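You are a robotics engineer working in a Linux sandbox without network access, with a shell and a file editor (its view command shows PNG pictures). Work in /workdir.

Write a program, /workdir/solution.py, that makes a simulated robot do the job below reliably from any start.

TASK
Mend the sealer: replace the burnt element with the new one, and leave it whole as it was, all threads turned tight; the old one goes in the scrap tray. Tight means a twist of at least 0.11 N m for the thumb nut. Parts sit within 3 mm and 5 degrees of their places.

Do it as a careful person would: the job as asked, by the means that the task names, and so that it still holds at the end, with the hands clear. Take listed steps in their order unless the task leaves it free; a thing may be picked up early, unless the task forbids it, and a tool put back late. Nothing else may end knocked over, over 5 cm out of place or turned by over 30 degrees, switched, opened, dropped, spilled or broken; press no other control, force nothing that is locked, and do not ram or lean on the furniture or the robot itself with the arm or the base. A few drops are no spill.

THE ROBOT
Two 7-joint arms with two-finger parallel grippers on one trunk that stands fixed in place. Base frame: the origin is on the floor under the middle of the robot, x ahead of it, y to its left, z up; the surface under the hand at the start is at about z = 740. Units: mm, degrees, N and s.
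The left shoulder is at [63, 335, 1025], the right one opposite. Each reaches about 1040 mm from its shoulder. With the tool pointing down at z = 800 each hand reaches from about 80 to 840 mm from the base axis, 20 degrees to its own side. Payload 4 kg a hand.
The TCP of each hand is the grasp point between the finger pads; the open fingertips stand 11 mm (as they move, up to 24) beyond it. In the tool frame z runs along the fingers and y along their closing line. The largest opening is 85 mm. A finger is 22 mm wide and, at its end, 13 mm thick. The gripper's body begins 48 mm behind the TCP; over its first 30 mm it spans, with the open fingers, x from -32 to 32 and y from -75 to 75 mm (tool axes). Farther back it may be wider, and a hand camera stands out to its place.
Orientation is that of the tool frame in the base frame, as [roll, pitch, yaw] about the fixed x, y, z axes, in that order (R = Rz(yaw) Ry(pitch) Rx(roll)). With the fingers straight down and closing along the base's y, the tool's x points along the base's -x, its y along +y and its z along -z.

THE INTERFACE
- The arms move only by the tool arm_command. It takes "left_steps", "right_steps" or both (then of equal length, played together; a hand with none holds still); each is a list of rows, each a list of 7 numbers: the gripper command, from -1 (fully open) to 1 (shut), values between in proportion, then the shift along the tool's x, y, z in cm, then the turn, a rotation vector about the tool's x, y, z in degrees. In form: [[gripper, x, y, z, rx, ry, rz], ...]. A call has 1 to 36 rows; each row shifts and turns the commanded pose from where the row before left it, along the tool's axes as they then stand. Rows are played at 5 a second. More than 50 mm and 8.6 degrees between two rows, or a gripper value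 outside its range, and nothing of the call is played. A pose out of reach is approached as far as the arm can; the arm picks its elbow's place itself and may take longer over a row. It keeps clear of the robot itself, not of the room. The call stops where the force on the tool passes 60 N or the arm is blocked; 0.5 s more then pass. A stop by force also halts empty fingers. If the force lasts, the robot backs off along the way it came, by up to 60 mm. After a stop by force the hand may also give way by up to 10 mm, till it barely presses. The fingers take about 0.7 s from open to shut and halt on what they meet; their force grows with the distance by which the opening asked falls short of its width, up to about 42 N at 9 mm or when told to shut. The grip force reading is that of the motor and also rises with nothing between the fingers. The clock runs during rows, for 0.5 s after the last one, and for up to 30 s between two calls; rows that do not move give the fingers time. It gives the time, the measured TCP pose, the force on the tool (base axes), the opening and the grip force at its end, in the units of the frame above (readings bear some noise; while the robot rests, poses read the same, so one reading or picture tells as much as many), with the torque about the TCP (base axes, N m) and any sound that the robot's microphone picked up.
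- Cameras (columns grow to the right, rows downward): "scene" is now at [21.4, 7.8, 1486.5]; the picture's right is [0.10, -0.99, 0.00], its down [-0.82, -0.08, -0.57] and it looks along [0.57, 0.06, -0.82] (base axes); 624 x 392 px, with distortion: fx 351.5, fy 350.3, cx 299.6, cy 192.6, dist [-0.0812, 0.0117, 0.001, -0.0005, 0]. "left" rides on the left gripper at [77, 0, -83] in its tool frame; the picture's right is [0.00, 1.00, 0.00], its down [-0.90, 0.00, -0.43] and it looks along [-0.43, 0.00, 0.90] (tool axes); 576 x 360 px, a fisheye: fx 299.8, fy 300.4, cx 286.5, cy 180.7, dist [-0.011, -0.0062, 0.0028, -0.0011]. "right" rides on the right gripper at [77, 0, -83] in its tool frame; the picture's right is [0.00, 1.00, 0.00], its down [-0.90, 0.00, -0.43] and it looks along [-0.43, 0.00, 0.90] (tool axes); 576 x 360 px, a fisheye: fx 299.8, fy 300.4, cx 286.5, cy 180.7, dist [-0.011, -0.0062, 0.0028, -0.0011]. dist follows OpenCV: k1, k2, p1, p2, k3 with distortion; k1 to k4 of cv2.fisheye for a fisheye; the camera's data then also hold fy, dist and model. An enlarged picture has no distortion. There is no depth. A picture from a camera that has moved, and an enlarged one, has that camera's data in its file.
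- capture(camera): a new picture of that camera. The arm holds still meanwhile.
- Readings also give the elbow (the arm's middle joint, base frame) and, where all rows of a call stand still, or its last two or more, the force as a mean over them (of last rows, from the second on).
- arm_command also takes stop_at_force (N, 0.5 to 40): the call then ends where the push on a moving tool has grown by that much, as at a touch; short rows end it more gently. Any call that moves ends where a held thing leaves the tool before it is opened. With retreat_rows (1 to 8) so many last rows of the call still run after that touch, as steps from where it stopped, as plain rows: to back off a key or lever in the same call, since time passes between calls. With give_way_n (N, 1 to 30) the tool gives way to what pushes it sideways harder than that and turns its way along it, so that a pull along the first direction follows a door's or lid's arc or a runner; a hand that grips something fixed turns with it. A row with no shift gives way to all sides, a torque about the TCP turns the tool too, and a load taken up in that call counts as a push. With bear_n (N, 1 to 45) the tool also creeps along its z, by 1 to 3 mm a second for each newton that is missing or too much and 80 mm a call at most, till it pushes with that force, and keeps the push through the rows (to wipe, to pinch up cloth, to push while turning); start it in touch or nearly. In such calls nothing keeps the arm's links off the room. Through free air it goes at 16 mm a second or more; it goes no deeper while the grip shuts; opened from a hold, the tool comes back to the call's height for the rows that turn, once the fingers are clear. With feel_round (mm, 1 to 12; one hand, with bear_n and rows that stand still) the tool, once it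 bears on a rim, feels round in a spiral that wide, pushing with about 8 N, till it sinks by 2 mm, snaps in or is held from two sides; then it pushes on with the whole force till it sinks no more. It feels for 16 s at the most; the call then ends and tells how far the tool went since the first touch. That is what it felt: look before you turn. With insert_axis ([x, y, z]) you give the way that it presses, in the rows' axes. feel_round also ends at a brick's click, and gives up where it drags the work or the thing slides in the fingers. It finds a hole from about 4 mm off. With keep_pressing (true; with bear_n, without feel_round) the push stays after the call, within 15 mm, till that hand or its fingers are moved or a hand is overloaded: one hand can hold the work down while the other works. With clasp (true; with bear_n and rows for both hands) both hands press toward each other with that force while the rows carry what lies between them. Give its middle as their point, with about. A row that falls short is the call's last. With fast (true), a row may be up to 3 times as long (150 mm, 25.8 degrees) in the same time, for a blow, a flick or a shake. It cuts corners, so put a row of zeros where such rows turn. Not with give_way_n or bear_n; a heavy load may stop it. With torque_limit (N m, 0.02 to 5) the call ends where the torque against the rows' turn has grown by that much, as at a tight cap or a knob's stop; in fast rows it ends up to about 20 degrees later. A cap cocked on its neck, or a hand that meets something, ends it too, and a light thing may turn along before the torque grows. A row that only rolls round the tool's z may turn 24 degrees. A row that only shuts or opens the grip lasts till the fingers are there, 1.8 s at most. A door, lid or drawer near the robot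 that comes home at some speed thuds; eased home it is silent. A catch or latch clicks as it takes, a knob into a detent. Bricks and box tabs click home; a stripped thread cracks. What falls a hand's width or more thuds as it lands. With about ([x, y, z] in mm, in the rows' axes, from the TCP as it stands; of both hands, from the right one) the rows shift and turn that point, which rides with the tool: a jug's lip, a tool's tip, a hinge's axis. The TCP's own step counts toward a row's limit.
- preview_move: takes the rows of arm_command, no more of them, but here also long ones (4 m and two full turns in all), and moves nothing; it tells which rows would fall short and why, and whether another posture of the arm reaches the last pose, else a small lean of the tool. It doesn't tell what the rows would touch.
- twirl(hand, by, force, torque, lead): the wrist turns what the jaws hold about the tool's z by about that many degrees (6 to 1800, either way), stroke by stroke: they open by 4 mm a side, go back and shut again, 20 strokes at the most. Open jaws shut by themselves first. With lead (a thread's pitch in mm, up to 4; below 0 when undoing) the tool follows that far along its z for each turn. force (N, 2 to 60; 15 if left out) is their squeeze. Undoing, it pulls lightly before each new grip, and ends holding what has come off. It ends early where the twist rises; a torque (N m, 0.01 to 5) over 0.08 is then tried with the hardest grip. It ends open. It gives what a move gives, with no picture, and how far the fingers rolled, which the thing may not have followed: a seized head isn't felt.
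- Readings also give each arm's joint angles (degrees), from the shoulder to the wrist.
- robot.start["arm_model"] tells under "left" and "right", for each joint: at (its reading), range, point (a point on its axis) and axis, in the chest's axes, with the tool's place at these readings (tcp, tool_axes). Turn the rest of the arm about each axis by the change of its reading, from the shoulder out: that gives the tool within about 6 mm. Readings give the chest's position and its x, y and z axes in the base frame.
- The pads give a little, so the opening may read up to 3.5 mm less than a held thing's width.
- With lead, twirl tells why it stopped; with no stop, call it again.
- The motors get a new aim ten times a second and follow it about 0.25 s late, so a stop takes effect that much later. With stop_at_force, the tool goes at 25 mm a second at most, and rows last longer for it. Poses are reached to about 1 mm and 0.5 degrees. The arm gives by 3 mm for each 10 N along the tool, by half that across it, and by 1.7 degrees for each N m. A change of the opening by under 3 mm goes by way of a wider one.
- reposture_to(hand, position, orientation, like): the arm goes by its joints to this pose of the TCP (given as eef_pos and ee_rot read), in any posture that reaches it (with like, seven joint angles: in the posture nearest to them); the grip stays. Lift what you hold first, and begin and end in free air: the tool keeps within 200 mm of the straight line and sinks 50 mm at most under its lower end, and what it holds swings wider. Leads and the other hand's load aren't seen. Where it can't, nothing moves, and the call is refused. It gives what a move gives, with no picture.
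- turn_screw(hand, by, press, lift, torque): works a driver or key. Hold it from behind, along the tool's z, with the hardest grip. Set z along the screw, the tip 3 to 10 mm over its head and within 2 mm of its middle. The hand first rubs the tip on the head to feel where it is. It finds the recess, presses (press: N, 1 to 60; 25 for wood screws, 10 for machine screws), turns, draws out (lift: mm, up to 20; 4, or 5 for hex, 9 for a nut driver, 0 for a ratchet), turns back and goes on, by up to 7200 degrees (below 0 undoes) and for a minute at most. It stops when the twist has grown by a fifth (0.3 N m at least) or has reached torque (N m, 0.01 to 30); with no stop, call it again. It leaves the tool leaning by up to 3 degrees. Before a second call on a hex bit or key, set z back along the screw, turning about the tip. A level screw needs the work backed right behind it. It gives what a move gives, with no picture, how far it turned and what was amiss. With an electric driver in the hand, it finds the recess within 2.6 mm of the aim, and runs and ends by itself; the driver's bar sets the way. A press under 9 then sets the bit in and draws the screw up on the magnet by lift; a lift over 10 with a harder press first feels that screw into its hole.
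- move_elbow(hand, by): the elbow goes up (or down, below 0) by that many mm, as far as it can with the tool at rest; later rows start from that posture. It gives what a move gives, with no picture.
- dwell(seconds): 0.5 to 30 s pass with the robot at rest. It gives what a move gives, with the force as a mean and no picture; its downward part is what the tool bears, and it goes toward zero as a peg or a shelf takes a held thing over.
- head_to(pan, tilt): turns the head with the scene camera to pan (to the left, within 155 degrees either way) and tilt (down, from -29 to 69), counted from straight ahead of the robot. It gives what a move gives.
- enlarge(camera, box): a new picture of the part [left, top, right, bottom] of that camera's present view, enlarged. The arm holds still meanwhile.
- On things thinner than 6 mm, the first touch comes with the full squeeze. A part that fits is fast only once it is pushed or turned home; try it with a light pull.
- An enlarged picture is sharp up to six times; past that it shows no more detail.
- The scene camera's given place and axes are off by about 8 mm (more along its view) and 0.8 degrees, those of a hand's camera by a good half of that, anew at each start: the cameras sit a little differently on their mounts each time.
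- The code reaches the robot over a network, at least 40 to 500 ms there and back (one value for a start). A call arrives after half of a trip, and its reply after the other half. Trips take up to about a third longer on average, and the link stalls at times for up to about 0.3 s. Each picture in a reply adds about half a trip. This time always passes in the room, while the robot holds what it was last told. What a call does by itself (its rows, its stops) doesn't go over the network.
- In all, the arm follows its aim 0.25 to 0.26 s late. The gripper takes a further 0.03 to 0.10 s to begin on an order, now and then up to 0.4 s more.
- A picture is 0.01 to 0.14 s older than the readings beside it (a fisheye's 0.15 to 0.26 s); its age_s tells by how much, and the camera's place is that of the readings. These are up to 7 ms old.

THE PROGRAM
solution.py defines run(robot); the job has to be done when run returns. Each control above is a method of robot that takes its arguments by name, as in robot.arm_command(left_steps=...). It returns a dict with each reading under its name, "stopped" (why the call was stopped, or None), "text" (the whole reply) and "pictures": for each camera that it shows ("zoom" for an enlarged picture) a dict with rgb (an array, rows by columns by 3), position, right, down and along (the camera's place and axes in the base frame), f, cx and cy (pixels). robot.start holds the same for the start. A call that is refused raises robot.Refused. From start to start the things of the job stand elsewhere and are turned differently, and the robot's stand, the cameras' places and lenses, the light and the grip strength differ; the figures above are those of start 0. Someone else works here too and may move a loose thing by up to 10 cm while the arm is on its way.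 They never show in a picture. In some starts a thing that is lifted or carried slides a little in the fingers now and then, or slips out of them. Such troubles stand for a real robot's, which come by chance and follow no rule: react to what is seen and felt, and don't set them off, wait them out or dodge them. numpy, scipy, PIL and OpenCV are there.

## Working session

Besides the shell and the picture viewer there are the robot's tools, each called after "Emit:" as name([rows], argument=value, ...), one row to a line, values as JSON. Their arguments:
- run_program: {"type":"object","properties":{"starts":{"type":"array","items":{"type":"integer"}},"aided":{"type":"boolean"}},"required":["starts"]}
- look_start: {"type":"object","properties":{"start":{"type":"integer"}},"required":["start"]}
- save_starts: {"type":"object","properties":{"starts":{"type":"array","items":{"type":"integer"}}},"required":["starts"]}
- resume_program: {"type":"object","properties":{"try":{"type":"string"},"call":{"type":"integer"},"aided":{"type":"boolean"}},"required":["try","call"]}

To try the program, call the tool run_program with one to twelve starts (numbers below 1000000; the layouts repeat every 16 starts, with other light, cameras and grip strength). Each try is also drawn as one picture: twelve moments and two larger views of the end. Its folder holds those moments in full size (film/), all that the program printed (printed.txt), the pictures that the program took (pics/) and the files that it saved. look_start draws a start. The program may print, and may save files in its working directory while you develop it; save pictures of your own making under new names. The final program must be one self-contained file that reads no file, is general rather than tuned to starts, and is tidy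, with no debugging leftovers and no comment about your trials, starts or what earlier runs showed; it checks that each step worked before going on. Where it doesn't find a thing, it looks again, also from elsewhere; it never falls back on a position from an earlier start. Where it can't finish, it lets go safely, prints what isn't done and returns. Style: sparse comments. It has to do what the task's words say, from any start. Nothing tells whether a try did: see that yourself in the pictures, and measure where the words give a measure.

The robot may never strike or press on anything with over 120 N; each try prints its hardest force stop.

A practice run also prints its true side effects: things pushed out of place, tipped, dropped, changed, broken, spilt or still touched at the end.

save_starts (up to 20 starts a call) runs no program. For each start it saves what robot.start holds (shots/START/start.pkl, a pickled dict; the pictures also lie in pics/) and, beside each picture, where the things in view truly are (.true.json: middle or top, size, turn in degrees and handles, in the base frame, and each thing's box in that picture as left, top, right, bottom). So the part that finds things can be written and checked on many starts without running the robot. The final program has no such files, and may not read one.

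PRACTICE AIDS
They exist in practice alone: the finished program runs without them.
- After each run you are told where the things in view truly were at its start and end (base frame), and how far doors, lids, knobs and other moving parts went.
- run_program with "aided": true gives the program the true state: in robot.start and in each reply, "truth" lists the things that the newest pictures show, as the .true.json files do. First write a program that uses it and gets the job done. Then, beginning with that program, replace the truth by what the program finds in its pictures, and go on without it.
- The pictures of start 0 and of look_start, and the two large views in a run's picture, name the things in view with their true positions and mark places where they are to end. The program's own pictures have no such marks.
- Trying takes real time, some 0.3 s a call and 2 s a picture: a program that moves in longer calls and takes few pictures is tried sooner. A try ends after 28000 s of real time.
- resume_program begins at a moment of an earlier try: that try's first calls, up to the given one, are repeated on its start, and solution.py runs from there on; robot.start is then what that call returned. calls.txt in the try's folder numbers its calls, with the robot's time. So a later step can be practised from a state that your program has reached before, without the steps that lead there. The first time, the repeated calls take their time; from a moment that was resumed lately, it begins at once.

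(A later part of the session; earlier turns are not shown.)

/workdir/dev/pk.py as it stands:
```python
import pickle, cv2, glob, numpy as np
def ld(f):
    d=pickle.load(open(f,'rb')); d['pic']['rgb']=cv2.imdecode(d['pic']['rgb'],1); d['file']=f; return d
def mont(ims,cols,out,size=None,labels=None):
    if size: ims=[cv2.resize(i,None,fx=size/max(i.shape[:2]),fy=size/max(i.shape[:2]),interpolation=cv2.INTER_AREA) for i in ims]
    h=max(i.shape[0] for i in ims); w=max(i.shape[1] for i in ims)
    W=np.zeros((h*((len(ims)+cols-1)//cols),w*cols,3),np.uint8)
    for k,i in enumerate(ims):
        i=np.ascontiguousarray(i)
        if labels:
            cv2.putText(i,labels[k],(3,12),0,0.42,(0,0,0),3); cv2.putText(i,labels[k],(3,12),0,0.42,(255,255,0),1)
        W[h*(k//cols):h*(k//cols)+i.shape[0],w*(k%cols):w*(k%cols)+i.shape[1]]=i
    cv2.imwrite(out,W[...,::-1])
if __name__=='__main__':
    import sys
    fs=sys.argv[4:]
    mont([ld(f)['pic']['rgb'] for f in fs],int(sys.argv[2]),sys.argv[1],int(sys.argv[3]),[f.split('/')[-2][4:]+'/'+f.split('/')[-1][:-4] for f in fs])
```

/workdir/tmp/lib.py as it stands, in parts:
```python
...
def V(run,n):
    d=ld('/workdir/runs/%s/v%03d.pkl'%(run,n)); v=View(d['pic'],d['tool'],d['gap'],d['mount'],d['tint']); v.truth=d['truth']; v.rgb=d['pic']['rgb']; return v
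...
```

```bash
cd /workdir && cat src/30_vision.py; cat dev/build.sh dev/trace.py dev/starts.py dev/sc1.py dev/lg.sh; ls runs | tail -30
```

```text
# ---------------------------------------------------------------- vision

# Colours as runs of (log red/green, log blue/green, log brightness), counted from the table's.
SHADES = dict(
    table=[(0, 0, -1.0), (0, 0, 0.25)],
    teal=[(-0.3, 0.22, -1.0), (-0.28, 0.22, -0.3), (-0.04, 0.17, 0.15)],
    red=[(0.55, 0.06, 0.1), (1.15, 0, -0.2), (0.85, 0, -1.1)],
    orange=[(0.35, -0.22, 0.25), (0.42, -0.36, -0.2), (0.38, -0.28, -1.0)],
    wood=[(0.28, -0.07, 0.3), (0.4, -0.13, -0.35)],
    gold=[(0.12, -0.12, 0.35), (0.38, -0.9, 0), (0.42, -0.7, -0.8), (0.12, -0.35, -1.2), (0.12, -0.45, -0.4)],
    black=[(0.14, 0.12, -0.5), (0.1, 0.1, -2.2)],
    brown=[(0.27, 0.03, -0.45), (0.27, 0.03, -1.4)],
    pale=[(0.13, 0.11, -0.35), (0.13, 0.11, 0.6), (0.18, 0.01, 0.3), (0.18, 0.01, -0.2)])
SHADE_STEP = np.array([0.025, 0.025, 0.1])
SHADE_LOW = np.array([-0.6, -1.2, -2.4])
SHADE_COUNT = np.array([80, 68, 34])


@functools.lru_cache(None)
def colour_table():
    runs = [(k, np.linspace(a, b, 12)) for k, run in enumerate(SHADES.values()) for a, b in zip(run, run[1:])]
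    tree = cKDTree(np.vstack([points for _, points in runs]) / SHADE_STEP)
    cells = np.stack(np.indices(SHADE_COUNT), -1) + SHADE_LOW / SHADE_STEP
    return np.repeat([k for k, _ in runs], 12)[tree.query(cells)[1]]


class View:
    """A hand camera's picture. The mount corrects the camera's stated place on the hand."""

    def __init__(self, picture, tool, gap, mount, tint=None):
        self.tool, self.gap, self.mount = tool, gap, mount
        axes = np.stack([picture['right'], picture['down'], picture['along']], 1)
        self.stated = pose(axes=tool[:3, :3].T @ axes)
        self.focal = np.array([picture['f'], picture.get('fy', picture['f'])])
        self.centre = np.array([picture['cx'], picture['cy']])
        self.fisheye = [*picture['dist'][::-1], 1] if picture.get('model') == 'fisheye' else None
        rgb = cv2.GaussianBlur(picture['rgb'].astype(np.float32), (0, 0), 0.6 if self.fisheye else 0.9)
        self.size = np.array(rgb.shape[1::-1])
        self.lab = cv2.cvtColor(rgb / 255, cv2.COLOR_RGB2Lab) * np.float32([1, 1.5, 1.5])
        log = np.log(rgb + 8)
        shade = np.dstack([log[..., 0] - log[..., 1], log[..., 2] - log[..., 1], log.max(2)])
        if tint is None:
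            green = (shade[..., 0] < -0.04) & (shade[..., 0] > -0.25) & (np.abs(shade[..., 1] + 0.14) < 0.1)
            tint = np.median(shade[green], axis=0) if green.any() else np.array([-0.1, -0.14, 5.3])
        self.tint = tint
        cell = np.clip(np.round((shade - tint - SHADE_LOW) / SHADE_STEP), 0, SHADE_COUNT - 1).astype(int)
        self.classes = colour_table()[cell[..., 0], cell[..., 1], cell[..., 2]]
        self.hidden = self.silhouette(moved(tool, finger_solids(gap)))
        self.maps = {}

    def eye(self, mount=None):
        return self.tool @ CAMERA @ (self.mount if mount is None else mount) @ self.stated

    def pixels(self, points, mount=None):
        q = apply(inv(self.eye(mount)), points)
        if self.fisheye:
            r = norm(q[..., :2], axis=-1) + 1e-9
            angle = np.arctan2(r, q[..., 2])
            scale = angle * np.polyval(self.fisheye, np.minimum(angle, 1.3) ** 2) / r
        else:
            scale = 1 / np.maximum(q[..., 2], 1)
        return self.centre + self.focal * q[..., :2] * scale[..., None]

    def rays(self, pixels):
        q = (pixels - self.centre) / self.focal
        if self.fisheye:
            r = angle = norm(q, axis=-1) + 1e-9
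            for _ in range(4):
                angle = np.minimum(r / np.polyval(self.fisheye, angle ** 2), 1.4)
            q = q * (np.tan(angle) / r)[:, None]
        rays = np.c_[q, np.ones(len(q))] @ self.eye()[:3, :3].T
        return rays / norm(rays, axis=1)[:, None]

    def silhouette(self, solids):
        image = np.zeros(self.size[::-1], np.uint8)
        for one in solids:
            outline = self.pixels(skin([one], 5 if one[2] else 15)).round().clip(-5000, 5000)
            cv2.fillConvexPoly(image, cv2.convexHull(outline.astype(np.int32)), 1)
        return image

    def mask(self, colours):
        return np.array([name in colours for name in SHADES])[self.classes] & (self.hidden == 0)

    def sample(self, image, points):
        """The image's values at the points, and 0 outside it."""
        u, v = np.moveaxis(np.round(self.pixels(points)).astype(int), -1, 0)
        inside = (u >= 0) & (v >= 0) & (u < self.size[0]) & (v < self.size[1])
        return image[v * inside, u * inside] * inside

    def match(self, colours, points):
        """+1 where the points show these colours, -1 where they show others, 0 where they can't be seen."""
        if colours not in self.maps:
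            signed = (2 * self.mask(colours).astype(np.float32) - 1) * (1 - self.hidden)
            self.maps[colours] = cv2.GaussianBlur(signed, (0, 0), self.focal[0] / 400)
        return self.sample(self.maps[colours], points)

    def contrast(self):
        blur = self.focal[0] / 1200 + 0.5
        lab = cv2.GaussianBlur(self.lab, (0, 0), blur)
        slope = np.sqrt(sum((g ** 2).sum(2) for g in np.gradient(lab, axis=(0, 1))))
        return np.tanh(slope * blur / 2.5) * (1 - self.hidden)

    def visible(self, edges, solids):
        sight = self.eye()[:3, 3] - edges[:, :3]
        sight /= norm(sight, axis=1)[:, None]
        first, second = (sight * edges[:, 6:9]).sum(1) > 0, (sight * edges[:, 9:12]).sum(1) > 0
        facing = np.where(edges[:, 12] == OUTLINE, first != second, first | second)
        k = np.flatnonzero(facing & (self.sample(1 - self.hidden, edges[:, :3]) > 0))
        ways = edges[k, None, :3] + sight[k, None] * np.geomspace(1, 110, 22)[:, None]
        return k[distance(solids, ways).min(1, initial=0) > -0.3]

    def find_edges(self, edges, reach):
        """For each sample: the nearest clear edge across it, its normal, pixels per mm, and its strength."""
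        uv = self.pixels(edges[:, :3])
        along = self.pixels(edges[:, :3] + 0.1 * edges[:, 3:6]) - uv
        along /= norm(along, axis=1)[:, None] + 1e-9
        normal = along[:, ::-1] * [1, -1]
        scale = self.focal[0] / norm(edges[:, :3] - self.eye()[:3, 3], axis=1)[:, None]
        width = np.maximum(reach * scale, 1.2)
        pitch = np.maximum(width / 12, 0.5)
        offsets, half = pitch * np.arange(-24, 25), np.maximum(np.maximum(pitch, 0.1 * scale), 0.8)
        step = 0
        for aside in (-1, 0, 1):
            base = uv + aside * along * np.maximum(0.25 * scale, 1)
            for sign in (-1, 1):
                at = base[:, None] + normal[:, None] * (offsets + sign * half)[..., None]
                step = step + sign / 3 * cv2.remap(self.lab, at.astype(np.float32), None, cv2.INTER_LINEAR,
                                                   borderMode=cv2.BORDER_REPLICATE)
        step = norm(step, axis=2)
        before, here, after = step[:, :-2], step[:, 1:-1], step[:, 2:]
        merit = ((here >= before) & (here > after)) * np.sqrt(here) * np.exp(-0.5 * (offsets[:, 1:-1] / width) ** 2)
        best = np.arange(len(edges)), merit.argmax(1)
        a, b, c = before[best], here[best], after[best]
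        offset = offsets[:, 1:-1][best] + pitch[:, 0] * np.clip(0.5 * (a - c) / (a - 2 * b + c - 1e-6), -0.5, 0.5)
        return uv + normal * offset[:, None], normal, np.minimum(scale[:, 0], 4), np.minimum(b / 4, 1) ** 2


def colour_score(views, kind, T, nudges=np.zeros((1, 6))):
    turns = Rot.from_rotvec(nudges[:, 3:], degrees=True).as_matrix()
    total = 0
    for points, colours, sign in kind.probes:
        points = apply(T, points @ turns.transpose(0, 2, 1) + nudges[:, None, :3])
        total = total + sign * sum(view.match(colours, points).mean(1) for view in views)
    return total / len(views) / len(kind.probes)


def match_colours(views, kind, T, spread):
    """Coarse pose by a shrinking random search round T. Returns it with its score (1 at best)."""
    random, spread = np.random.default_rng(0), np.array(spread, float)
    mean, sigma = np.zeros(6), spread
    for _ in range(14):
        nudges = mean + sigma * random.standard_normal((400, 6))
        score = colour_score(views, kind, T, nudges) - 0.005 * ((nudges / (spread + 1e-9)) ** 2).sum(1)
        best = nudges[np.argsort(-score)[:25]]
        mean, sigma = best.mean(0), 0.8 * best.std(0) + 0.25 * sigma
    return T @ nudge(mean), colour_score(views, kind, T @ nudge(mean))[0]


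def slide(views, kind, T, others, span):
    """T shifted, by up to the span along each axis, to where its edges lie on the most contrast."""
    shifts = grid(*((-s, s) for s in span), step=0.9)
    edges, score = moved_edges(T, kind.edges[kind.edges[:, 12] != BLANK]), -1e-3 * norm(shifts, axis=1)
    for view in views:
        points = edges[view.visible(edges, moved(T, kind.solids) + list(others)), :3]
        score += view.sample(view.contrast, points[::len(points) // 90 + 1] + shifts[:, None]).sum(1)
    return shift(*shifts[score.argmax()]) @ T


def match_edges(views, kind, T, freedom, axes=None, others=(), reaches=(2, 1.2, 0.7, 0.4), mount_freedom=(0,) * 6):
    """Fine pose by least squares on edges. Returns it with the share of its edges that were found.

    The freedoms are the spreads allowed along and about the axes (the thing's own if none are given).
    """
    frame = T if axes is None else placed(axes, T[:3, 3])
    local, mount = inv(frame) @ T, views[0].mount
    sigma, x = np.array([*freedom, *mount_freedom], float), np.zeros(12)
    free = np.flatnonzero(sigma)

    def misses(x):
        T, M = frame @ nudge(x[:6]) @ local, mount @ nudge(x[6:])
        return np.concatenate([((view.pixels(apply(T, kind.edges[k, :3]), M) - uv) * normal).sum(1) / scale
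                               for view, k, uv, normal, scale, _ in found])

    for reach in reaches:
        edges, solids = moved_edges(T, kind.edges), moved(T, kind.solids) + list(others)
        seen = [(view, view.visible(edges, solids)) for view in views]
        found = [(view, k, *view.find_edges(edges[k], reach)) for view, k in seen if len(k)]
        if sum(len(k) for _, k in seen) < 15:
            return T, 0.0
        strength = np.concatenate([f[5] for f in found])
        blank = np.concatenate([kind.edges[f[1], 12] == BLANK for f in found])
        miss = misses(x)
        slope = np.stack([(misses(x + 0.01 * np.eye(12)[k]) - miss) / 0.01 for k in free], 1)
        change = np.zeros(len(free))
        for limit in np.array([1, 0.5, 0.5, 0.5]) * reach:
            weight = 4 * strength * ~blank / (1 + ((miss + slope @ change) / limit) ** 2) ** 2
            change = -np.linalg.solve(slope.T @ (slope * weight[:, None]) + np.diag(sigma[free] ** -2),
                                      slope.T @ (weight * miss) + x[free] / sigma[free] ** 2)
        x[free] += change
        T = frame @ nudge(x[:6]) @ local
        for view in views:
            view.mount = mount @ nudge(x[6:])
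    hit = strength * np.exp(-0.5 * (misses(x) / np.where(blank, 0.8, 0.35)) ** 2)
    return T, float(hit[~blank].mean() - 2 * hit[blank].sum() / len(hit))


def levelled(T, kind):
    """The nearest attitude in which the thing rests on a flat surface."""
    if kind.small and abs(T[2, 2]) < 0.7:
        return swung(T, T[:3, 2], T[:3, 2] * [1, 1, 0])
    axis = T[:3, 0] if not kind.small and abs(T[2, 0]) > abs(T[2, 2]) else T[:3, 2]
    return swung(T, axis, UP * np.sign(axis[2]))


def recognise(views, kind, guess, others):
    """The thing's pose near the guess, from two close views, in whichever attitude fits best; or None."""
    if kind.small:
        T = match_colours(views, kind, shift(*guess[:3, 3]), (9, 9, 4, 0, 0, 0))[0]
        rough, freedom = [T], (2, 2, 2, 8, 8, 0)
        turned = [T @ turn(x=180)] + [T @ turn(z=a) @ turn(y=90) for a in range(0, 360, 24)]
    else:
        T = shift(*guess[:3, 3]) @ turn(z=heading(guess[:3, 1]) - 90) @ turn(x=90 - between(guess[:3, 1], UP))
        if kind is COVER and guess[2, 2] < 0:
            T = T @ turn(z=180)
        spread = (6, 12, 9, 5, 8 * (kind is COVER), 3)
        rough, freedom = [match_colours(views, kind, T @ turn(x=a), spread)[0] for a in (0, 180)], (2, 3, 3, 2, 6, 1)
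        turned = [T @ turn(y=a) for T in rough for a in (90, -90)]
        turned += [raised(T, 6) for T in rough] + [T @ turn(y=a) for T in rough for a in (25, -25)]
    starts = [guess] + rough + [slide(views, kind, T, others, (4.5, 4.5, 4.5)) for T in rough + turned]

    def sunk(T):
        return distance(others[:1], apply(T, kind.outline)).min() < -3.5

    def merit(fit):
        T, quality = fit
        return quality + 0.5 * shape_score(views, kind, T) - sunk(T) + 0.04 * (between(T[:3, 2], guess[:3, 2]) < 40)

    T, quality = max((match_edges(views, kind, T, freedom, others=others) for T in starts), key=merit)
    flat, flat_quality = match_edges(views, kind, levelled(T, kind), (2, 2, 2, 0, 0, 3), np.eye(4), others, (1, 0.6, 0.4))
    if flat_quality > quality - (0.14 if between(flat[:3, 2], T[:3, 2]) < 7 else 0.04):
        T, quality = flat, flat_quality
    good = quality > 0.4 and not sunk(T) and shape_score(views, kind, T) > (0.35 if kind.small else 0.5)
    return T if good else None


def shape_score(views, kind, T):
    """How well the thing's colours fill its silhouette and end there (1 at best)."""
    scores = []
    for view in views:
        inside = view.silhouette(moved(T, kind.solids))
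        band = 4 * view.focal[0] / norm(T[:3, 3] - view.eye()[:3, 3])
        away = cv2.distanceTransform(1 - inside, cv2.DIST_L2, 3)
        share = lambda colours, region: view.mask(colours)[region].sum() / (1 + (view.hidden[region] == 0).sum())
        scores.append(share(kind.colours + kind.sheen, inside > 0) - share(kind.colours, (away > band / 6) & (away < band)))
    return np.mean(scores)


def sightings(view, kind, ground, height):
    """Rough poses of all that looks like this kind in a wide view, resting on the ground solids, with scores."""
    count, labels = cv2.connectedComponents(view.mask(kind.colours).astype(np.uint8))
    eye, found = view.eye()[:3, 3], []
    size = np.ptp(kind.probes[0][0], axis=0)[1] + 6
    for label in np.flatnonzero(np.bincount(labels.ravel(), minlength=count)[1:] >= 12) + 1:
        pixels = np.argwhere(labels == label)[:, ::-1]
        rays = view.rays(pixels[::len(pixels) // 400 + 1])
        way = eye + rays.mean(0) * np.arange(60, 1000, 2.0)[:, None]
        hits = way[distance(ground, way) < height]
        if not len(hits) or rays[:, 2].max() > -0.2:
            continue
        blob = (eye + rays * ((hits[0, 2] - eye[2]) / rays[:, 2:]))[:, :2]
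        axis = np.linalg.eigh(np.cov(blob.T))[1][:, 1]
        if not 0.3 * size < np.ptp(blob @ axis) < (3 if kind.small else 1.6) * size:
            continue
        seed = shift(*blob.mean(0), hits[0, 2]) @ turn(z=heading(axis) - 90)
        if kind is SEALER:
            seed = raised(seed, -height)
        spread = (4, 4, 0, 0, 0, 0) if kind.small else (5, 25, 4, 2 * (kind not in (SEALER, TRAY)), 0, 3)
        ways = (0, 180) if kind in (SEALER, COVER) else (0,)
        found.append(max((match_colours([view], kind, seed @ turn(z=a), spread) for a in ways), key=lambda f: f[1]))
    return sorted(found, key=lambda f: -f[1])
#!/bin/sh
# usage: build.sh [final | extra files...]
cd /workdir
if [ "$1" = final ]; then cat src/*.py > solution.py; else cat src/*.py dev/trace.py "$@" > solution.py; fi
python -m py_compile solution.py && wc -l solution.py


# ---- development tracing (not part of the final program)
import pickle, time, traceback
_log = open('log.txt', 'w'); _state = dict(n=0, t=0, depth=0, truth=None)
np.set_printoptions(precision=1, suppress=True, linewidth=200)
def _say(*a): print('%6.1f' % _state['t'], ' ' * _state['depth'], *a, file=_log, flush=True)
def _fmt(a):
    J = _state.get('job')
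    if isinstance(a, Part): return a.name.split()[-1] + ('' if a.seat is None or not a.kind.small else '%+d' % a.seat[1, 3])
    if isinstance(a, np.ndarray) and a.shape == (4, 4):
        T = inv(J.sealer) @ a if J and J.sealer is not None else a
        return '<%.1f %.1f %.1f y%.1f z%.1f@%.0f>' % (*T[:3, 3], heading(T[:3, 1]) - 90, between(T[:3, 2], UP), heading(T[:3, 2]))
    if isinstance(a, tuple): return '(' + ' '.join(_fmt(x) for x in a) + ')'
    if isinstance(a, (float, np.floating)): return '%.2f' % a
    return str(a) if isinstance(a, (int, bool, str, type(None), np.bool_)) else '.'
def _wrap(owner, name, enter=True):
    f = getattr(owner, name) if owner else globals()[name]
    def g(*a, **k):
        args = ' '.join(_fmt(x) for x in a[1 if owner else 0:])
        if enter: _say(name, args, _state['job'].hand.side[0].upper(), 'j%.0f,%.0f,%.0f' % tuple(np.array(_state['job'].hand.joints)[[2, 4, 5]]) if name in ('lift', 'let_go') else '')
        _state['depth'] += 1
        try: r = f(*a, **k)
        except (Retry, GiveUp) as e:
            if not getattr(e, 'said', 0): e.said = 1; _say('!!', name, e); print('%.0f' % _state['t'], name, e)
            raise
        finally: _state['depth'] -= 1
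        if name == 'wring': _say(_state['tz'][-16:])
        if (r is not None and name != 'survey') or not enter: _say(name, '' if enter else args, '->', _fmt(r))
        return r
    if owner: setattr(owner, name, g)
    else: globals()[name] = g
for _n in 'find_sealer calibrate change_hands survey inspect seize lift check_grip let_go lower put_down unscrew start_thread wring tighten move_aside turn_over park fetch over_tray scrap lay_on screw_on press_on check_whole recover withdraw'.split(): _wrap(Job, _n)
_wrap(Job, 'stroke', False)
_me = match_edges
def match_edges(views, kind, T, freedom, *a, **k):
    r = _me(views, kind, T, freedom, *a, **k)
    if _state.get('fits') is not None: _state['fits'].append(r)
    else: _say('fit', _fmt(r), k.get('mount_freedom') and np.r_[views[0].mount[:3, 3], Rot.from_matrix(views[0].mount[:3, :3]).as_rotvec(degrees=True)] if 'mount_freedom' in k else '')
    return r
def _collect(f, name):
    def g(*a, **k):
        _state['fits'] = []
        if name == 'recognise': pickle.dump(dict(views=[v.n for v in a[0]], kind=[n for n in 'NUT CLIP OLD NEW COVER'.split() if globals()[n] is a[1]][0], guess=a[2], others=a[3], S=_state['job'].sealer, truth=_state['truth']), open('r%03d.pkl' % a[0][0].n, 'wb'))
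        else: h = a[0].hand; before = h.grip; pickle.dump(dict(grip=h.grip, kind=[n for n in 'NUT CLIP OLD NEW COVER'.split() if globals()[n] is h.load.kind][0]), open('g%03d.pkl' % (_state['n'] + 1), 'wb'))
        try: return f(*a, **k)
        finally:
            F, _state['fits'] = _state['fits'], None
            if name == 'recognise':
                b = max(F[:-1], key=lambda x: x[1]); o = [x[1] for x in F[:-1] if between(x[0][:3, 2], b[0][:3, 2]) > 60]
                _say('v%d best' % a[0][0].n, _fmt(b), 'flat %.2f other %.2f' % (F[-1][1], max(o, default=0)), _truth(b[0]))
            elif F:
                b = max(F, key=lambda x: x[1]); d = inv(h.at) @ b[0] @ inv(before)
                _say('v%d grip' % _state['n'], (inv(h.at) @ b[0])[:3, 3] - before[:3, 3], Rot.from_matrix(d[:3, :3]).as_rotvec(degrees=True), 'q %.2f' % b[1], _truth(b[0]))
    return g
recognise = _collect(recognise, 'recognise'); Job.check_grip = _collect(Job.check_grip, 'grip')
def _truth(T):
    c = [t for t in _state['truth'] or [] if 'centre' in t]
    if not c: return ''
    t = min(c, key=lambda t: norm(t['centre'] - T[:3, 3])); return 'true %s %s tilt %s' % (t['name'].split()[-1], t['centre'] - T[:3, 3], t['tilt'])
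_vi = View.__init__
def _view(self, picture, tool, gap, mount, tint=None):
    _vi(self, picture, tool, gap, mount, tint); _state['n'] += 1; self.n = _state['n']
    pickle.dump(dict(pic=dict(picture, rgb=cv2.imencode('.png', picture['rgb'])[1]), tool=tool, gap=gap, mount=mount, tint=self.tint, truth=_state['truth']), open('v%03d.pkl' % self.n, 'wb'))
View.__init__ = _view
_rd = Hand.read
def _read(self, reply):
    _state['t'] = reply['t']
    r = _rd(self, reply)
    _state.setdefault('tz', []).append(int(round(self.twist * 100)))
    extra = [l[:90] for l in self.text.split('\n') if l.startswith(('heard', 'stopped', 'right hand', 'left hand'))]
    if extra: _say('~', _fmt(self.at), self.force, 'tz %.2f gap %.1f' % (self.twist, self.gap), extra)
    return r
Hand.read = _read
_rp = Hand.straighten
def _reposture(self, goal):
    _say('reposture', self.joints); _rp(self, goal); _say('now', self.joints)
Hand.straighten = _reposture
_re = Hand.reaches
def _reaches(self, way):
    r = _re(self, way)
    if not r: _say('unreachable', _fmt(way[-1]), _state.get('pv', '')[:110].replace('\n', ' '))
    return r
Hand.reaches = _reaches
class _Spy:
    def __init__(self, robot): self._r = robot
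    def __getattr__(self, name):
        f = getattr(self._r, name)
        if name == 'preview_move':
            def p(**k):
                r = f(**k); _state['pv'] = r['text']; return r
            return p
        if name not in ('capture', 'enlarge'): return f
        def g(**k):
            r = f(**k); _state['truth'] = r.get('truth')
            return r
        return g
def run(robot):
    _state['job'] = job = Job(_Spy(robot))
    try: MAIN(job)
    except Exception as e: _say(traceback.format_exc()); print('CRASH', repr(e))
MAIN = Job.mend

_STARTS = {0: [360.3, -108.4, 1147.8], 1: [418.9, -189.8, 1121.0], 2: [332.1, -176.3, 1182.4], 3: [353.3, -129.7, 1180.3], 4: [300.7, -226.6, 1237.9], 5: [432.4, -156.5, 1120.9], 6: [447.6, -105.6, 1120.9], 7: [347.3, -143.9, 1208.5], 8: [385.1, -251.3, 1152.9], 9: [422.5, -181.4, 1159.0], 10: [421.3, -183.9, 1150.9], 11: [416.5, -195.2, 1147.2], 12: [423.7, -178.2, 1153.6], 13: [349.6, -139.0, 1202.7], 14: [455.7, -61.1, 1121.0], 15: [348.1, -142.4, 1162.9]}
def which(job):
    p = job.hands[0].at[:3, 3]
    k = min(_STARTS, key=lambda k: norm(p - _STARTS[k]))
    return k if norm(p - _STARTS[k]) < 1 else -1
_slip = dict(p=0, left=0, rng=np.random.default_rng(0), kinds=None)
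_pl = Hand.play
def _play(self, rows, how):
    s = _slip
    if self.load and not how and len(rows) > 5 and s['left'] and self.at[2, 3] < 900 and sum(norm(r[1:4]) for r in rows) > 6 and (s['kinds'] is None or self.load.kind in s['kinds']) and s['rng'].random() < s['p']:
        s['left'] -= 1
        k = s['rng'].integers(1, len(rows) - 2); g = 1 - 2 * (self.gap + 10) / 85
        rows = rows[:k] + [[g] + r[1:] for r in rows[k:k + 2]] + [[g] + [0] * 6] * 3 + [[1] + [0] * 6] * 3
        _say('INJECT'); print('inject', self.load.name)
        try: return _pl(self, rows, how)
        finally: self.aim = self.at
    return _pl(self, rows, how)
Hand.play = _play
def slips(job, seed, p, n, kinds=None):
    _slip.update(p=p, left=n, rng=np.random.default_rng(seed), kinds=kinds)
def spill(job, part, roll, z=100):
    job.locate(part); job.use(part.pose)
    assert job.pick(part, job.grasps(part, True)); job.lift(part)
    h = job.hand
    T = job.sealer @ shift(-130, 0, z) @ turn(x=-h.outward * roll) @ down(180) @ shift(z=-TIP)
    if job.travel(raised(plumb(T), 20)) and job.travel(T):
        part.pose, part.lost, part.sure, h.load = h.at @ h.grip, True, False, None
        a = h.aim @ shift(z=-60)
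        h.move(80, None, None, a, raised(plumb(a), 40)); _say('SPILT'); return
    print('no spill'); job.put_down()
def MAIN(job):
    k = which(job)
    if k in (2, 12, 11):
        job.prepare()
        for roll in (100, 104):
            spill(job, job.new, roll, 135); job.persist(job.park, job.new)
        job.withdraw()
    elif k in (3, 8, 9):
        job.prepare()
        for c in job.clips: job.persist(job.park, c)
        for roll in (95, 70):
            spill(job, job.cover, roll, 120); job.persist(job.park, job.cover)
        job.persist(job.lay_on, job.cover)
        job.withdraw()
    else:
        if k not in (14,): slips(job, k + 100, 0.35, 3, (CLIP, COVER, OLD, NEW) if k in (6, 13) else None)
        job.mend()
#!/bin/sh
# usage: lg.sh run from to
awk -v a=${2:-0} -v b=${3:-99999} '$1+0>=a && $1+0<=b' /workdir/runs/$1/log.txt | grep -v "drift" | awk '/unreachable/{n++; l=$0; next} {if(n) print l, "x" n; n=0; print}' | sed -e "s/stopped in row/stop/; s/the force on the tool changed.*/force/; s/(left hand)//; s/(right hand)//; s/  */ /g" | cut -c1-170
013_start7
013_start8
013_start9
014_start0
015_start0
015_start1
015_start12
015_start14
015_start2
015_start3
015_start4
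015_start5
015_start7
015_start8
016_start12
016_start15
016_start3
016_start5
017_start4
018_start10
018_start11
018_start12
018_start13
018_start14
018_start15
018_start2
018_start3
018_start6
018_start8
018_start9
```

```bash
cd /workdir && for s in 6 13 15 10; do echo "=== $s"; grep -n "INJECT\|!!" runs/018_start$s/log.txt | cut -c1-120 | head -24; done; ls runs/018_start6 | head -20; ls runs/018_start6/film
```

```text
=== 6
47: 169.9     INJECT
48: 173.2     !! put_down the cover clip slipped out
78: 305.9     !! lift the cover slipped out
140: 808.0    INJECT
141: 811.3    !! over_tray the burnt element slipped out
149: 846.4   !! scrap no way to take hold of the burnt element
156: 867.1   !! scrap no way to take hold of the burnt element
164: 914.4   !! scrap no way to take hold of the burnt element
171: 936.8   !! scrap no way to take hold of the burnt element
178: 970.9   !! scrap no way to take hold of the burnt element
186:1006.3   !! scrap no way to take hold of the burnt element
193:1040.1   !! scrap no way to take hold of the burnt element
=== 13
30: 123.2     INJECT
31: 127.4     !! put_down the cover clip slipped out
51: 187.6     INJECT
53: 191.0     !! put_down the cover clip slipped out
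62: 221.8    !! move_aside no way to take hold of the cover clip
70: 247.1    !! move_aside no way to take hold of the cover clip
80: 289.6    !! move_aside no way to take hold of the cover clip
88: 309.7    !! move_aside no way to take hold of the cover clip
99: 365.8    !! move_aside no way to take hold of the cover clip
109: 414.8    !! move_aside no way to take hold of the cover clip
117: 434.9    !! move_aside no way to take hold of the cover clip
=== 15
95: 598.0     INJECT
96: 601.6     !! put_down the thumb nut slipped out
109: 720.8    !! move_aside no way to take hold of the thumb nut
117: 743.6    !! move_aside no way to take hold of the thumb nut
125: 777.4    !! move_aside no way to take hold of the thumb nut
133: 797.1    !! move_aside no way to take hold of the thumb nut
141: 818.8    !! move_aside no way to take hold of the thumb nut
149: 846.6    !! move_aside no way to take hold of the thumb nut
157: 870.0    !! move_aside no way to take hold of the thumb nut
=== 10
95: 634.2     INJECT
96: 638.3     !! put_down the thumb nut slipped out
105: 669.0    !! move_aside no way to take hold of the thumb nut
113: 691.8    !! move_aside no way to take hold of the thumb nut
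123: 749.9    !! move_aside no way to take hold of the thumb nut
131: 772.5    !! move_aside no way to take hold of the thumb nut
139: 795.1    !! move_aside no way to take hold of the thumb nut
149: 853.7    !! move_aside no way to take hold of the thumb nut
157: 876.9    !! move_aside no way to take hold of the thumb nut
calls.txt
film
film.png
log.txt
pics
printed.txt
r015.pkl
r019.pkl
r024.pkl
r028.pkl
r033.pkl
r037.pkl
r041.pkl
r045.pkl
r050.pkl
r053.pkl
r056.pkl
r059.pkl
r062.pkl
r065.pkl
00_0s.png
01_42s.png
02_90s.png
03_115s.png
04_166s.png
05_241s.png
06_334s.png
07_464s.png
08_654s.png
09_771s.png
10_905s.png
11_1051s.png
```

```bash
cd /workdir && dev/lg.sh 018_start6 805 850; echo; dev/lg.sh 018_start13 186 250; echo; dev/lg.sh 018_start15 595 745; echo; dev/lg.sh 018_start10 630 695; ls runs/018_start6/pics | tail -5; cat tmp/lib.py
```

```text
 806.1 lift element L j13,-12,57
 808.0 over_tray L 
 808.0 INJECT
 811.3 !! over_tray the burnt element slipped out
 811.3 recover L 
 817.9 scrap element L 
 817.9 survey L 
 819.4 inspect element <-18.5 -20.7 63.5 y-0.9 z0.7@90> L 
 832.9 v50 best (<-13.0 -17.4 60.5 y-180.3 z172.2@2> 0.69) flat 0.65 other 0.56 true element [-0.4 0.5 0. ] tilt 180
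 832.9 inspect -> <-13.0 -17.3 60.3 y-180.1 z180.0@4>
 832.9 survey L 
 846.4 !! scrap no way to take hold of the burnt element
 846.4 recover L 

 187.6 ~ <-25.0 -50.3 109.6 y0.0 z179.9@45> [ 0.7 0.5 -0.2] tz 0.02 gap 15.9 ['heard: pop']
 187.6 put_down False R 
 187.6 INJECT
 191.0 ~ <-89.2 -50.2 121.9 y0.0 z179.9@45> [-0.1 -0.1 -0.2] tz -0.01 gap 0.0 ['heard: thud']
 191.0 !! put_down the cover clip slipped out
 191.0 recover R 
 196.2 park clip-50 R 
 196.2 survey R 
 197.7 inspect clip-50 <-94.4 -15.9 6.7 y47.2 z0.0@0> R 
 211.1 v27 best (<-94.7 -13.7 8.8 y-226.8 z85.5@133> 0.56) flat 0.44 other 0.47 true clip [ 0.6 -0.2 -0.6] tilt 90
 211.1 inspect -> <-94.5 -13.9 8.8 y-225.6 z90.0@134>
 211.1 move_aside clip-50 R 
 211.1 survey R 
 221.8 !! move_aside no way to take hold of the cover clip
 221.8 recover R 
 226.0 park clip-50 R 
 226.0 inspect clip-50 <-94.5 -13.9 8.8 y-225.6 z90.0@134> R 
 235.4 v30 best (<-94.8 -13.8 8.4 y-226.5 z86.2@133> 0.57) flat 0.45 other 0.31 true clip [ 0.7 -0.1 -0.3] tilt 90
 235.4 inspect -> <-94.7 -13.9 8.5 y-225.6 z90.0@134>
 235.4 move_aside clip-50 R 
 235.4 survey R 
 247.1 !! move_aside no way to take hold of the cover clip
 247.1 recover R 

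 596.1 lift nut+104 L j16,-14,65
 598.0 put_down False L 
 598.0 INJECT
 601.6 !! put_down the thumb nut slipped out
 601.6 recover L 
 609.2 park nut+104 L 
 609.2 survey L 
 610.7 inspect nut+104 <-11.5 540.4 7.9 y-21.0 z0.0@0> L 
 619.8 v36 best (<-13.4 542.3 10.8 y-20.0 z89.5@-20> 0.26) flat 0.25 other 0.20 true bush [15.3 -2.6 -3.2] tilt 0
 619.8 change_hands L 
 681.4 change_hands R 
 702.7 inspect nut+104 <32.5 70.5 7.2 y1.5 z0.0@0> L 
 709.7 v40 best (<32.4 66.0 13.0 y-89.6 z97.0@-90> 0.59) flat 0.40 other 0.34 true nut [-0.1 0.6 -0.3] tilt 97
 709.7 inspect -> <32.4 66.0 13.0 y-89.6 z97.0@-90>
 709.7 move_aside nut+104 L 
 709.7 survey L 
 720.8 !! move_aside no way to take hold of the thumb nut
 720.8 recover L 
 724.8 park nut+104 L 
 724.8 inspect nut+104 <32.4 66.0 13.0 y-89.6 z97.0@-90> L 
 731.9 v43 best (<35.2 67.5 9.6 y-89.0 z90.2@-89> 0.50) flat 0.50 other 0.32 true nut [-0. -0.8 0.1] tilt 90
 731.9 inspect -> <35.2 67.6 9.3 y-89.0 z90.0@-89>
 731.9 move_aside nut+104 L 
 731.9 survey L 
 743.6 !! move_aside no way to take hold of the thumb nut
 743.6 recover L 

 632.2 lift nut+104 L j17,-13,55
 634.2 put_down False L 
 634.2 INJECT
 638.3 !! put_down the thumb nut slipped out
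 638.3 recover L 
 645.5 park nut+104 L 
 645.5 survey L 
 647.1 inspect nut+104 <-22.8 121.8 64.7 y-243.4 z0.0@0> L 
 657.5 v36 best (<-24.5 119.2 67.4 y89.9 z89.9@90> 0.77) flat 0.78 other 0.44 true nut [-0. -0.2 0.1] tilt 90
 657.5 inspect -> <-24.5 119.2 67.4 y89.9 z90.0@90>
 657.5 move_aside nut+104 L 
 657.5 survey L 
 669.0 !! move_aside no way to take hold of the thumb nut
 669.0 recover L 
 673.4 park nut+104 L 
 673.4 inspect nut+104 <-24.5 119.2 67.4 y89.9 z90.0@90> L 
 681.8 v39 best (<-24.5 119.4 67.0 y89.4 z89.4@89> 0.68) flat 0.67 other 0.36 true nut [-0. -0.4 0.6] tilt 90
 681.8 inspect -> <-24.5 119.4 66.6 y89.5 z90.0@89>
 681.8 move_aside nut+104 L 
 681.8 survey L 
 691.8 !! move_aside no way to take hold of the thumb nut
 691.8 recover L 
460_zoom.png
462_zoom.json
462_zoom.png
466_left.json
466_left.png
import sys,glob,pickle,time,os; sys.path.insert(0,'/workdir/dev')
for f in sorted(glob.glob('/workdir/src/[123]*.py')): exec(open(f).read())
from pk import ld,mont
np.set_printoptions(precision=2,suppress=True,linewidth=200)
def V(run,n):
    d=ld('/workdir/runs/%s/v%03d.pkl'%(run,n)); v=View(d['pic'],d['tool'],d['gap'],d['mount'],d['tint']); v.truth=d['truth']; v.rgb=d['pic']['rgb']; return v
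def RC(run,n):
    r=pickle.load(open('/workdir/runs/%s/r%03d.pkl'%(run,n),'rb')); r['views']=[V(run,k) for k in r['views']]; r['name']=r['kind']; r['kind']=globals()[r['kind']]; return r
def fmt(T,S=np.eye(4)):
    T=inv(S)@T; return '<%.1f %.1f %.1f y%.1f z%.1f@%.0f>' % (*T[:3, 3], heading(T[:3, 1]) - 90, between(T[:3, 2], UP), heading(T[:3, 2]))
PAL=np.array([(90,160,90),(0,120,200),(230,0,0),(255,130,0),(240,180,150),(255,255,0),(0,0,0),(110,50,20),(255,255,255)],np.uint8)
def cls(v): return (PAL[v.classes]*(1-.6*v.hidden[...,None])+60*v.hidden[...,None]).astype(np.uint8)
def draw(v,kind,T,k=1.,im=None):
    im=cv2.resize(v.rgb if im is None else im,None,fx=k,fy=k,interpolation=cv2.INTER_CUBIC)
    if kind.edges is None: P=apply(T,kind.probes[0][0])
    else: E=moved_edges(T,kind.edges); P=E[v.visible(E,moved(T,kind.solids)),:3]
    for u in (v.pixels(P)+.5)*k-.5: cv2.circle(im,tuple((u*16).round().astype(int)),14,(255,0,255),-1,cv2.LINE_AA,4)
    return im
```

```bash
cd /workdir && cat dev/pk.py; cat > tmp/m1.py <<'E'
from lib import *
ims=[V('018_start6',50).rgb,V('018_start6',49).rgb,V('018_start13',26).rgb,V('018_start15',43).rgb,V('018_start10',35).rgb,V('018_start10',36).rgb]
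ims=[cv2.resize(i,(520,int(520*i.shape[0]/i.shape[1]))) for i in ims]
H=max(i.shape[0] for i in ims); H=min(H,400)
ims=[np.pad(i[:H],((0,max(0,H-i.shape[0])),(0,0),(0,0))) for i in ims]
cv2.imwrite('/workdir/tmp/a.png',np.vstack([np.hstack(ims[:3]),np.hstack(ims[3:])])[...,::-1])
E
cd tmp && python m1.py
```

```text
import pickle, cv2, glob, numpy as np
def ld(f):
    d=pickle.load(open(f,'rb')); d['pic']['rgb']=cv2.imdecode(d['pic']['rgb'],1); d['file']=f; return d
def mont(ims,cols,out,size=None,labels=None):
    if size: ims=[cv2.resize(i,None,fx=size/max(i.shape[:2]),fy=size/max(i.shape[:2]),interpolation=cv2.INTER_AREA) for i in ims]
    h=max(i.shape[0] for i in ims); w=max(i.shape[1] for i in ims)
    W=np.zeros((h*((len(ims)+cols-1)//cols),w*cols,3),np.uint8)
    for k,i in enumerate(ims):
        i=np.ascontiguousarray(i)
        if labels:
            cv2.putText(i,labels[k],(3,12),0,0.42,(0,0,0),3); cv2.putText(i,labels[k],(3,12),0,0.42,(255,255,0),1)
        W[h*(k//cols):h*(k//cols)+i.shape[0],w*(k%cols):w*(k%cols)+i.shape[1]]=i
    cv2.imwrite(out,W[...,::-1])
if __name__=='__main__':
    import sys
    fs=sys.argv[4:]
    mont([ld(f)['pic']['rgb'] for f in fs],int(sys.argv[2]),sys.argv[1],int(sys.argv[3]),[f.split('/')[-2][4:]+'/'+f.split('/')[-1][:-4] for f in fs])
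```

View /workdir/tmp/a.png

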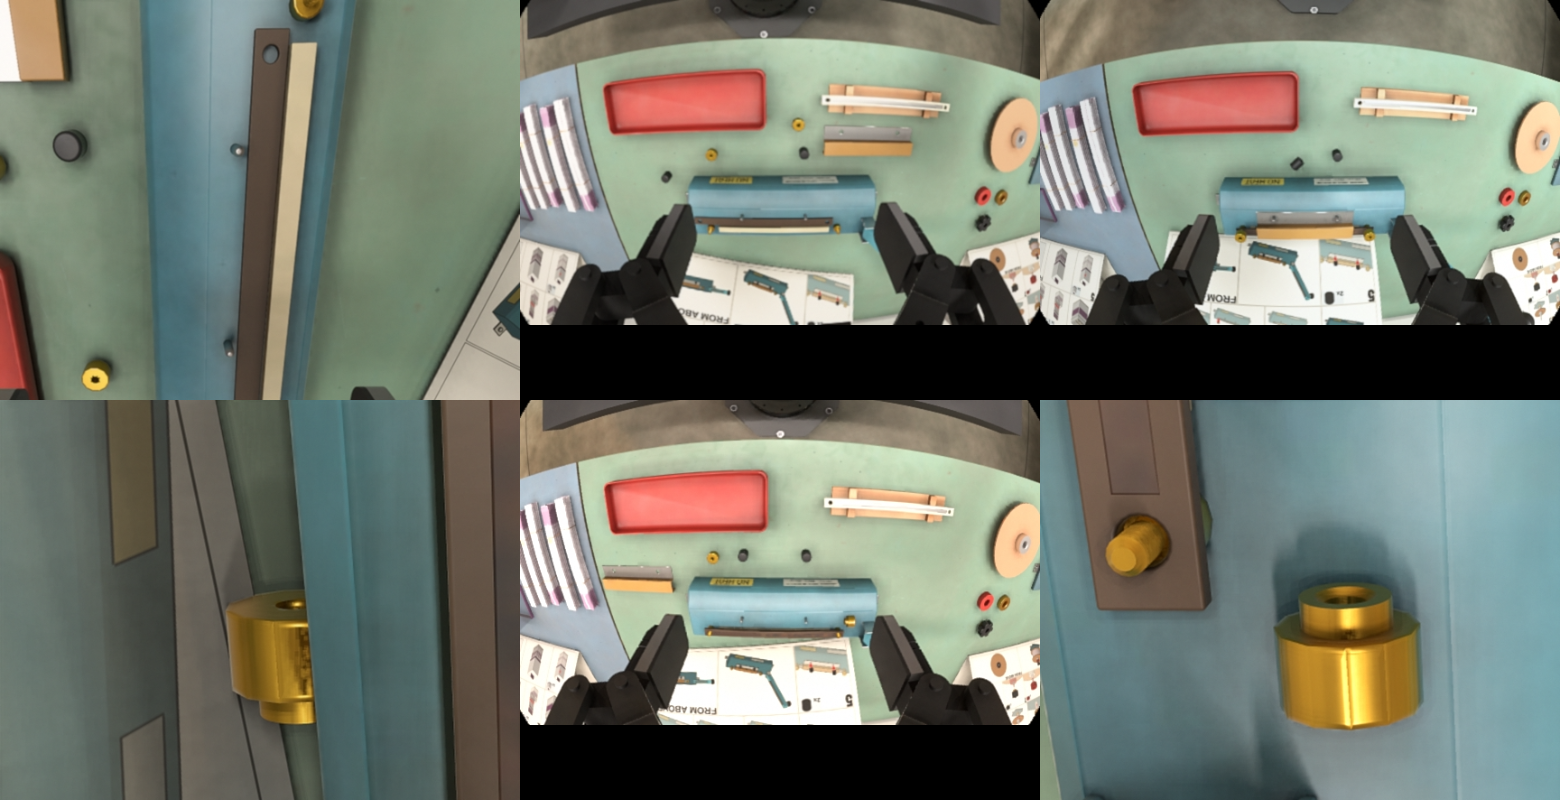

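```bash
cd /workdir && for d in runs/0*; do [ -f $d/log.txt ] && awk -v d=$d '/INJECT/{i=$1} /slipped|slid in|sits badly|left the tool|leaves/{ if ($1-i>8) print d, substr($0,1,150)}' $d/log.txt; done | head -40; echo; for s in 12 9 3 8 11; do echo "=== $s"; grep "!!" runs/018_start$s/log.txt | cut -c1-100 | head -12; done
```

```text
runs/012_start0  436.4     ~ <-111.9 -111.1 61.5 y-179.9 z179.9@-45> [ 0.4  0.1 -1.8] tz 0.00 gap 0.0 ['stopped in row 13 (right hand): the held thing left the tool; 
runs/012_start0  436.4     !! put_down the thumb nut slipped out
runs/012_start0  822.7   ~ <-203.2 -32.8 254.1 y82.5 z179.8@146> [-0.1  0.1 -0.3] tz 0.01 gap 0.1 ['heard: thud, thud, thud', 'stopped in row 14 (left hand): the held
runs/012_start0  822.7   !! scrap the burnt element slipped out
runs/012_start5  941.2   ~ <-127.6 302.0 35.2 y-90.2 z177.3@10> [ 0.8 -0.2  0.4] tz -0.02 gap 0.0 ['stopped in row 3 (left hand): the held thing left the tool; the co
runs/013_start0  185.4     ~ <-107.6 -49.3 62.6 y0.0 z179.4@-90> [ 0.3  0.1 -0.5] tz -0.01 gap 0.0 ['stopped in row 10 (right hand): the held thing left the tool; the
runs/013_start0  185.4     !! put_down the cover clip slipped out
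runs/015_start0 1007.5     !! check_grip the thumb nut slid in the fingers
runs/018_start6  305.9     ~ <-0.2 1.5 108.3 y-269.9 z179.7@-72> [ 0.3 -0.2  0.2] tz -0.01 gap 0.0 ['stopped in row 6 (right hand): the held thing left the tool; the 
runs/018_start6  305.9     !! lift the cover slipped out

=== 12
 168.6     !! seize the new element is not where it was
 233.1     !! seize the new element is not where it was
 319.2     !! seize the new element is not where it was
 425.9     !! seize the new element is not where it was
=== 9
 284.0    !! turn_over the other hand does not reach the cover
=== 3
 324.1     !! seize the cover is not where it was
 389.7     !! move_aside no way to take hold of the cover
 435.6     !! move_aside no way to take hold of the cover
 481.2     !! move_aside no way to take hold of the cover
 526.7     !! move_aside no way to take hold of the cover
 572.5     !! move_aside no way to take hold of the cover
 619.2     !! move_aside no way to take hold of the cover
 664.8     !! move_aside no way to take hold of the cover
=== 8
 317.4     !! put_down no room to set the cover down
 325.6    !! put_down no room to set the cover down
 332.3    !! put_down no room to set the cover down
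 338.9    !! put_down no room to set the cover down
 536.6    !! turn_over the other hand does not reach the cover
 872.3    !! turn_over the other hand does not reach the cover
1231.7   !! park the cover was not found
1433.7   !! park the cover was not found
1680.3   !! park the cover was not found
1901.8   !! park the cover was not found
2090.2    !! turn_over the other hand does not reach the cover
=== 11
 215.0   !! seize the fingers met something near the new element
```

```bash
cd /workdir && dev/lg.sh 018_start3 285 392; echo; dev/lg.sh 018_start12 140 240
```

```text
 294.9 seize cover <-128.3 30.5 31.1 y-186.0 z179.3@174> L 
 294.9 fit (<-160.6 22.5 9.7 y83.9 z173.5@90> 0.61) 
 294.9 fit (<-160.6 22.5 9.7 y83.9 z173.5@90> 0.61) 
 305.1 lift cover L j10,-10,44
 313.6 check_grip L 
 313.6 v35 grip [ 0.1 0. -2.6] [ 1.6 -1.3 -0. ] q 0.59 true cover [ 0.8 -0.8 -11.6] tilt 99
 324.1 seize cover <-209.9 -14.9 147.9 y-0.5 z82.0@89> R 
 324.1 fit (<-179.5 6.2 149.8 y89.1 z98.0@-91> 0.37) 
 324.1 fit (<-184.3 2.2 149.8 y89.1 z98.0@-91> 0.51) 
 324.1 !! seize the cover is not where it was
 333.9 recover L 
 335.8 put_down L 
 344.1 lower <-113.4 189.1 25.8 y-90.1 z172.0@9> L 
 347.8 ~ <-112.7 189.9 28.9 y-90.0 z171.7@5> [-0.8 0.2 -0.9] tz -0.02 gap 46.0 ['stop 6 : force
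 347.8 let_go L j22,-29,25
 360.1 park cover L 
 360.1 inspect cover <-99.2 160.7 11.0 y-180.0 z179.3@-54> L 
 365.4 v37 best (<-100.2 160.9 7.7 y-180.2 z178.0@-14> 0.70) flat 0.64 other 0.63 true cover [-11.1 -0.8 -0.4] tilt 180
 365.4 inspect -> <-100.3 160.9 6.9 y-180.1 z180.0@-147>
 365.4 turn_over cover L 
 365.4 survey L 
 375.4 move_aside cover L 
 375.4 change_hands L 
 388.2 survey R 
 389.7 !! move_aside no way to take hold of the cover
 389.7 recover R 

 146.2 inspect element <-176.6 63.1 3.9 y-244.5 z1.7@25> L 
 154.4 v19 best (<-175.4 63.4 2.7 y-64.6 z175.6@-69> 0.75) flat 0.71 other 0.62 true element [ 0.3 0.1 -0.6] tilt 180
 154.4 inspect -> <-175.6 63.5 2.3 y-64.6 z180.0@128>
 154.4 turn_over element L 
 154.4 survey L 
 168.6 seize element <-202.7 50.6 25.1 y25.4 z180.0@115> L 
 168.6 fit (<-175.8 63.8 2.3 y-64.6 z180.0@128> -0.19) 
 168.6 fit (<-175.6 68.1 2.3 y-64.6 z180.0@128> 0.14) 
 168.6 !! seize the new element is not where it was
 168.6 recover L 
 174.7 park element L 
 174.7 inspect element <-175.6 63.5 2.3 y-64.6 z180.0@128> L 
 184.7 v23 best (<-197.0 42.6 5.0 y-244.5 z175.7@137> 0.56) flat 0.71 other 0.49 true element [-0.2 -0.1 -2.9] tilt 180
 184.7 inspect -> <-197.0 42.5 2.2 y-244.6 z180.0@33>
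 184.7 turn_over element L 
 184.7 survey L 
 201.4 seize element <-224.1 29.7 25.0 y25.4 z180.0@-65> L 
 201.4 fit (<-196.7 42.4 2.2 y-244.6 z180.0@33> 0.90) 
 201.4 fit (<-196.7 42.4 2.2 y-244.6 z180.0@33> 0.90) 
 206.1 ~ <-223.3 29.2 23.7 y25.6 z179.9@-19> [-0.3 -0.7 0.9] tz 0.00 gap 30.0 ['stop 7 : force
 209.0 lift element L j-32,37,42
 222.6 check_grip L 
 222.6 v27 grip [-0.3 0.1 1.1] [-0. -1. 0.1] q 0.86 true element [ 0.6 1.2 -0.1] tilt 90
 233.1 seize element <-211.4 -20.9 140.3 y-264.0 z90.0@89> R 
 233.1 fit (<-181.6 1.2 139.7 y-91.3 z90.0@-91> 0.81) 
 233.1 fit (<-185.0 4.3 139.6 y-91.3 z90.0@-91> 0.85) 
 233.1 !! seize the new element is not where it was
```

```bash
cd /workdir && dev/lg.sh 018_start8 270 345 | grep -v "~"; echo ...; dev/lg.sh 018_start8 470 560 | grep -v "~"; echo; dev/lg.sh 018_start9 255 290
```

```text
 276.6 v32 best (<-158.3 16.9 12.7 y87.5 z38.2@88> 0.66) flat 0.26 other 0.52 true cover [-0.9 -8.7 7.7] tilt 38
 276.6 inspect -> <-158.3 16.9 12.7 y87.5 z38.2@88>
 276.6 move_aside cover R 
 276.6 survey R 
 301.4 seize cover <-178.8 8.7 34.3 y-182.5 z179.7@-2> R 
 301.4 fit (<-158.8 17.0 12.7 y87.4 z38.2@88> 0.70) 
 301.4 fit (<-158.8 17.0 12.7 y87.5 z38.2@88> 0.70) 
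 315.5 lift cover R j42,-46,39
 317.4 put_down False R 
 317.4 !! put_down no room to set the cover down
 317.4 recover R 
 325.6 put_down R 
 325.6 !! put_down no room to set the cover down
 332.3 put_down R 
 332.3 !! put_down no room to set the cover down
 338.9 put_down R 
 338.9 !! put_down no room to set the cover down
...
 474.5 inspect cover <-158.0 9.1 13.6 y87.4 z0.6@177> R 
 483.4 v50 best (<-157.1 6.1 13.6 y87.6 z107.5@88> 0.45) flat 0.20 other 0.41 true cover [-0.1 4. 9.8] tilt 90
 483.4 inspect -> <-157.1 6.1 13.6 y87.6 z107.5@88>
 483.4 turn_over cover R 
 483.4 survey R 
 496.6 reposture [-9.4, 24.3, -76.2, 92.1, 23.5, 82.2, 110.9]
 500.3 now [31.4, 10.0, -14.8, 93.2, 2.6, 77.2, 133.4]
 508.4 seize cover <-127.1 5.8 35.2 y-182.4 z179.9@178> R 
 508.4 fit (<-157.7 7.0 13.6 y87.7 z107.5@88> 0.36) 
 508.4 fit (<-162.0 7.2 13.6 y87.7 z107.5@88> 0.33) 
 517.0 lift cover R j22,-24,36
 524.6 check_grip R 
 524.6 v54 grip [-0.3 -0.1 -0.5] [-0.8 -0.3 0. ] q 0.36 true cover [ 0.3 -5.9 7.4] tilt 46
 536.6 !! turn_over the other hand does not reach the cover
 536.6 recover R 
 538.5 put_down R 
 547.0 lower <-54.1 -219.7 32.4 y-90.1 z161.8@179> R 
 550.5 let_go R j-6,3,60
 557.4 park cover R 
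 557.4 inspect cover <-60.1 -249.1 15.4 y-180.2 z89.8@180> R 

 265.7 check_grip L 
 265.7 v31 grip [-0.2 -0.2 -4.8] [ 1.1 -2.9 -0.2] q 0.61 true cover [ 0.8 -4.7 12.4] tilt 90
 272.5 unreachable <-211.0 -12.0 127.7 y-5.7 z88.9@87> right hand would fall short: row 7 (row 7: joint 4 at its end (1 is at the shoulder); short by 12.0 mm and 0.0 x9
 284.0 !! turn_over the other hand does not reach the cover
 284.0 recover L 
 285.9 put_down L 
```

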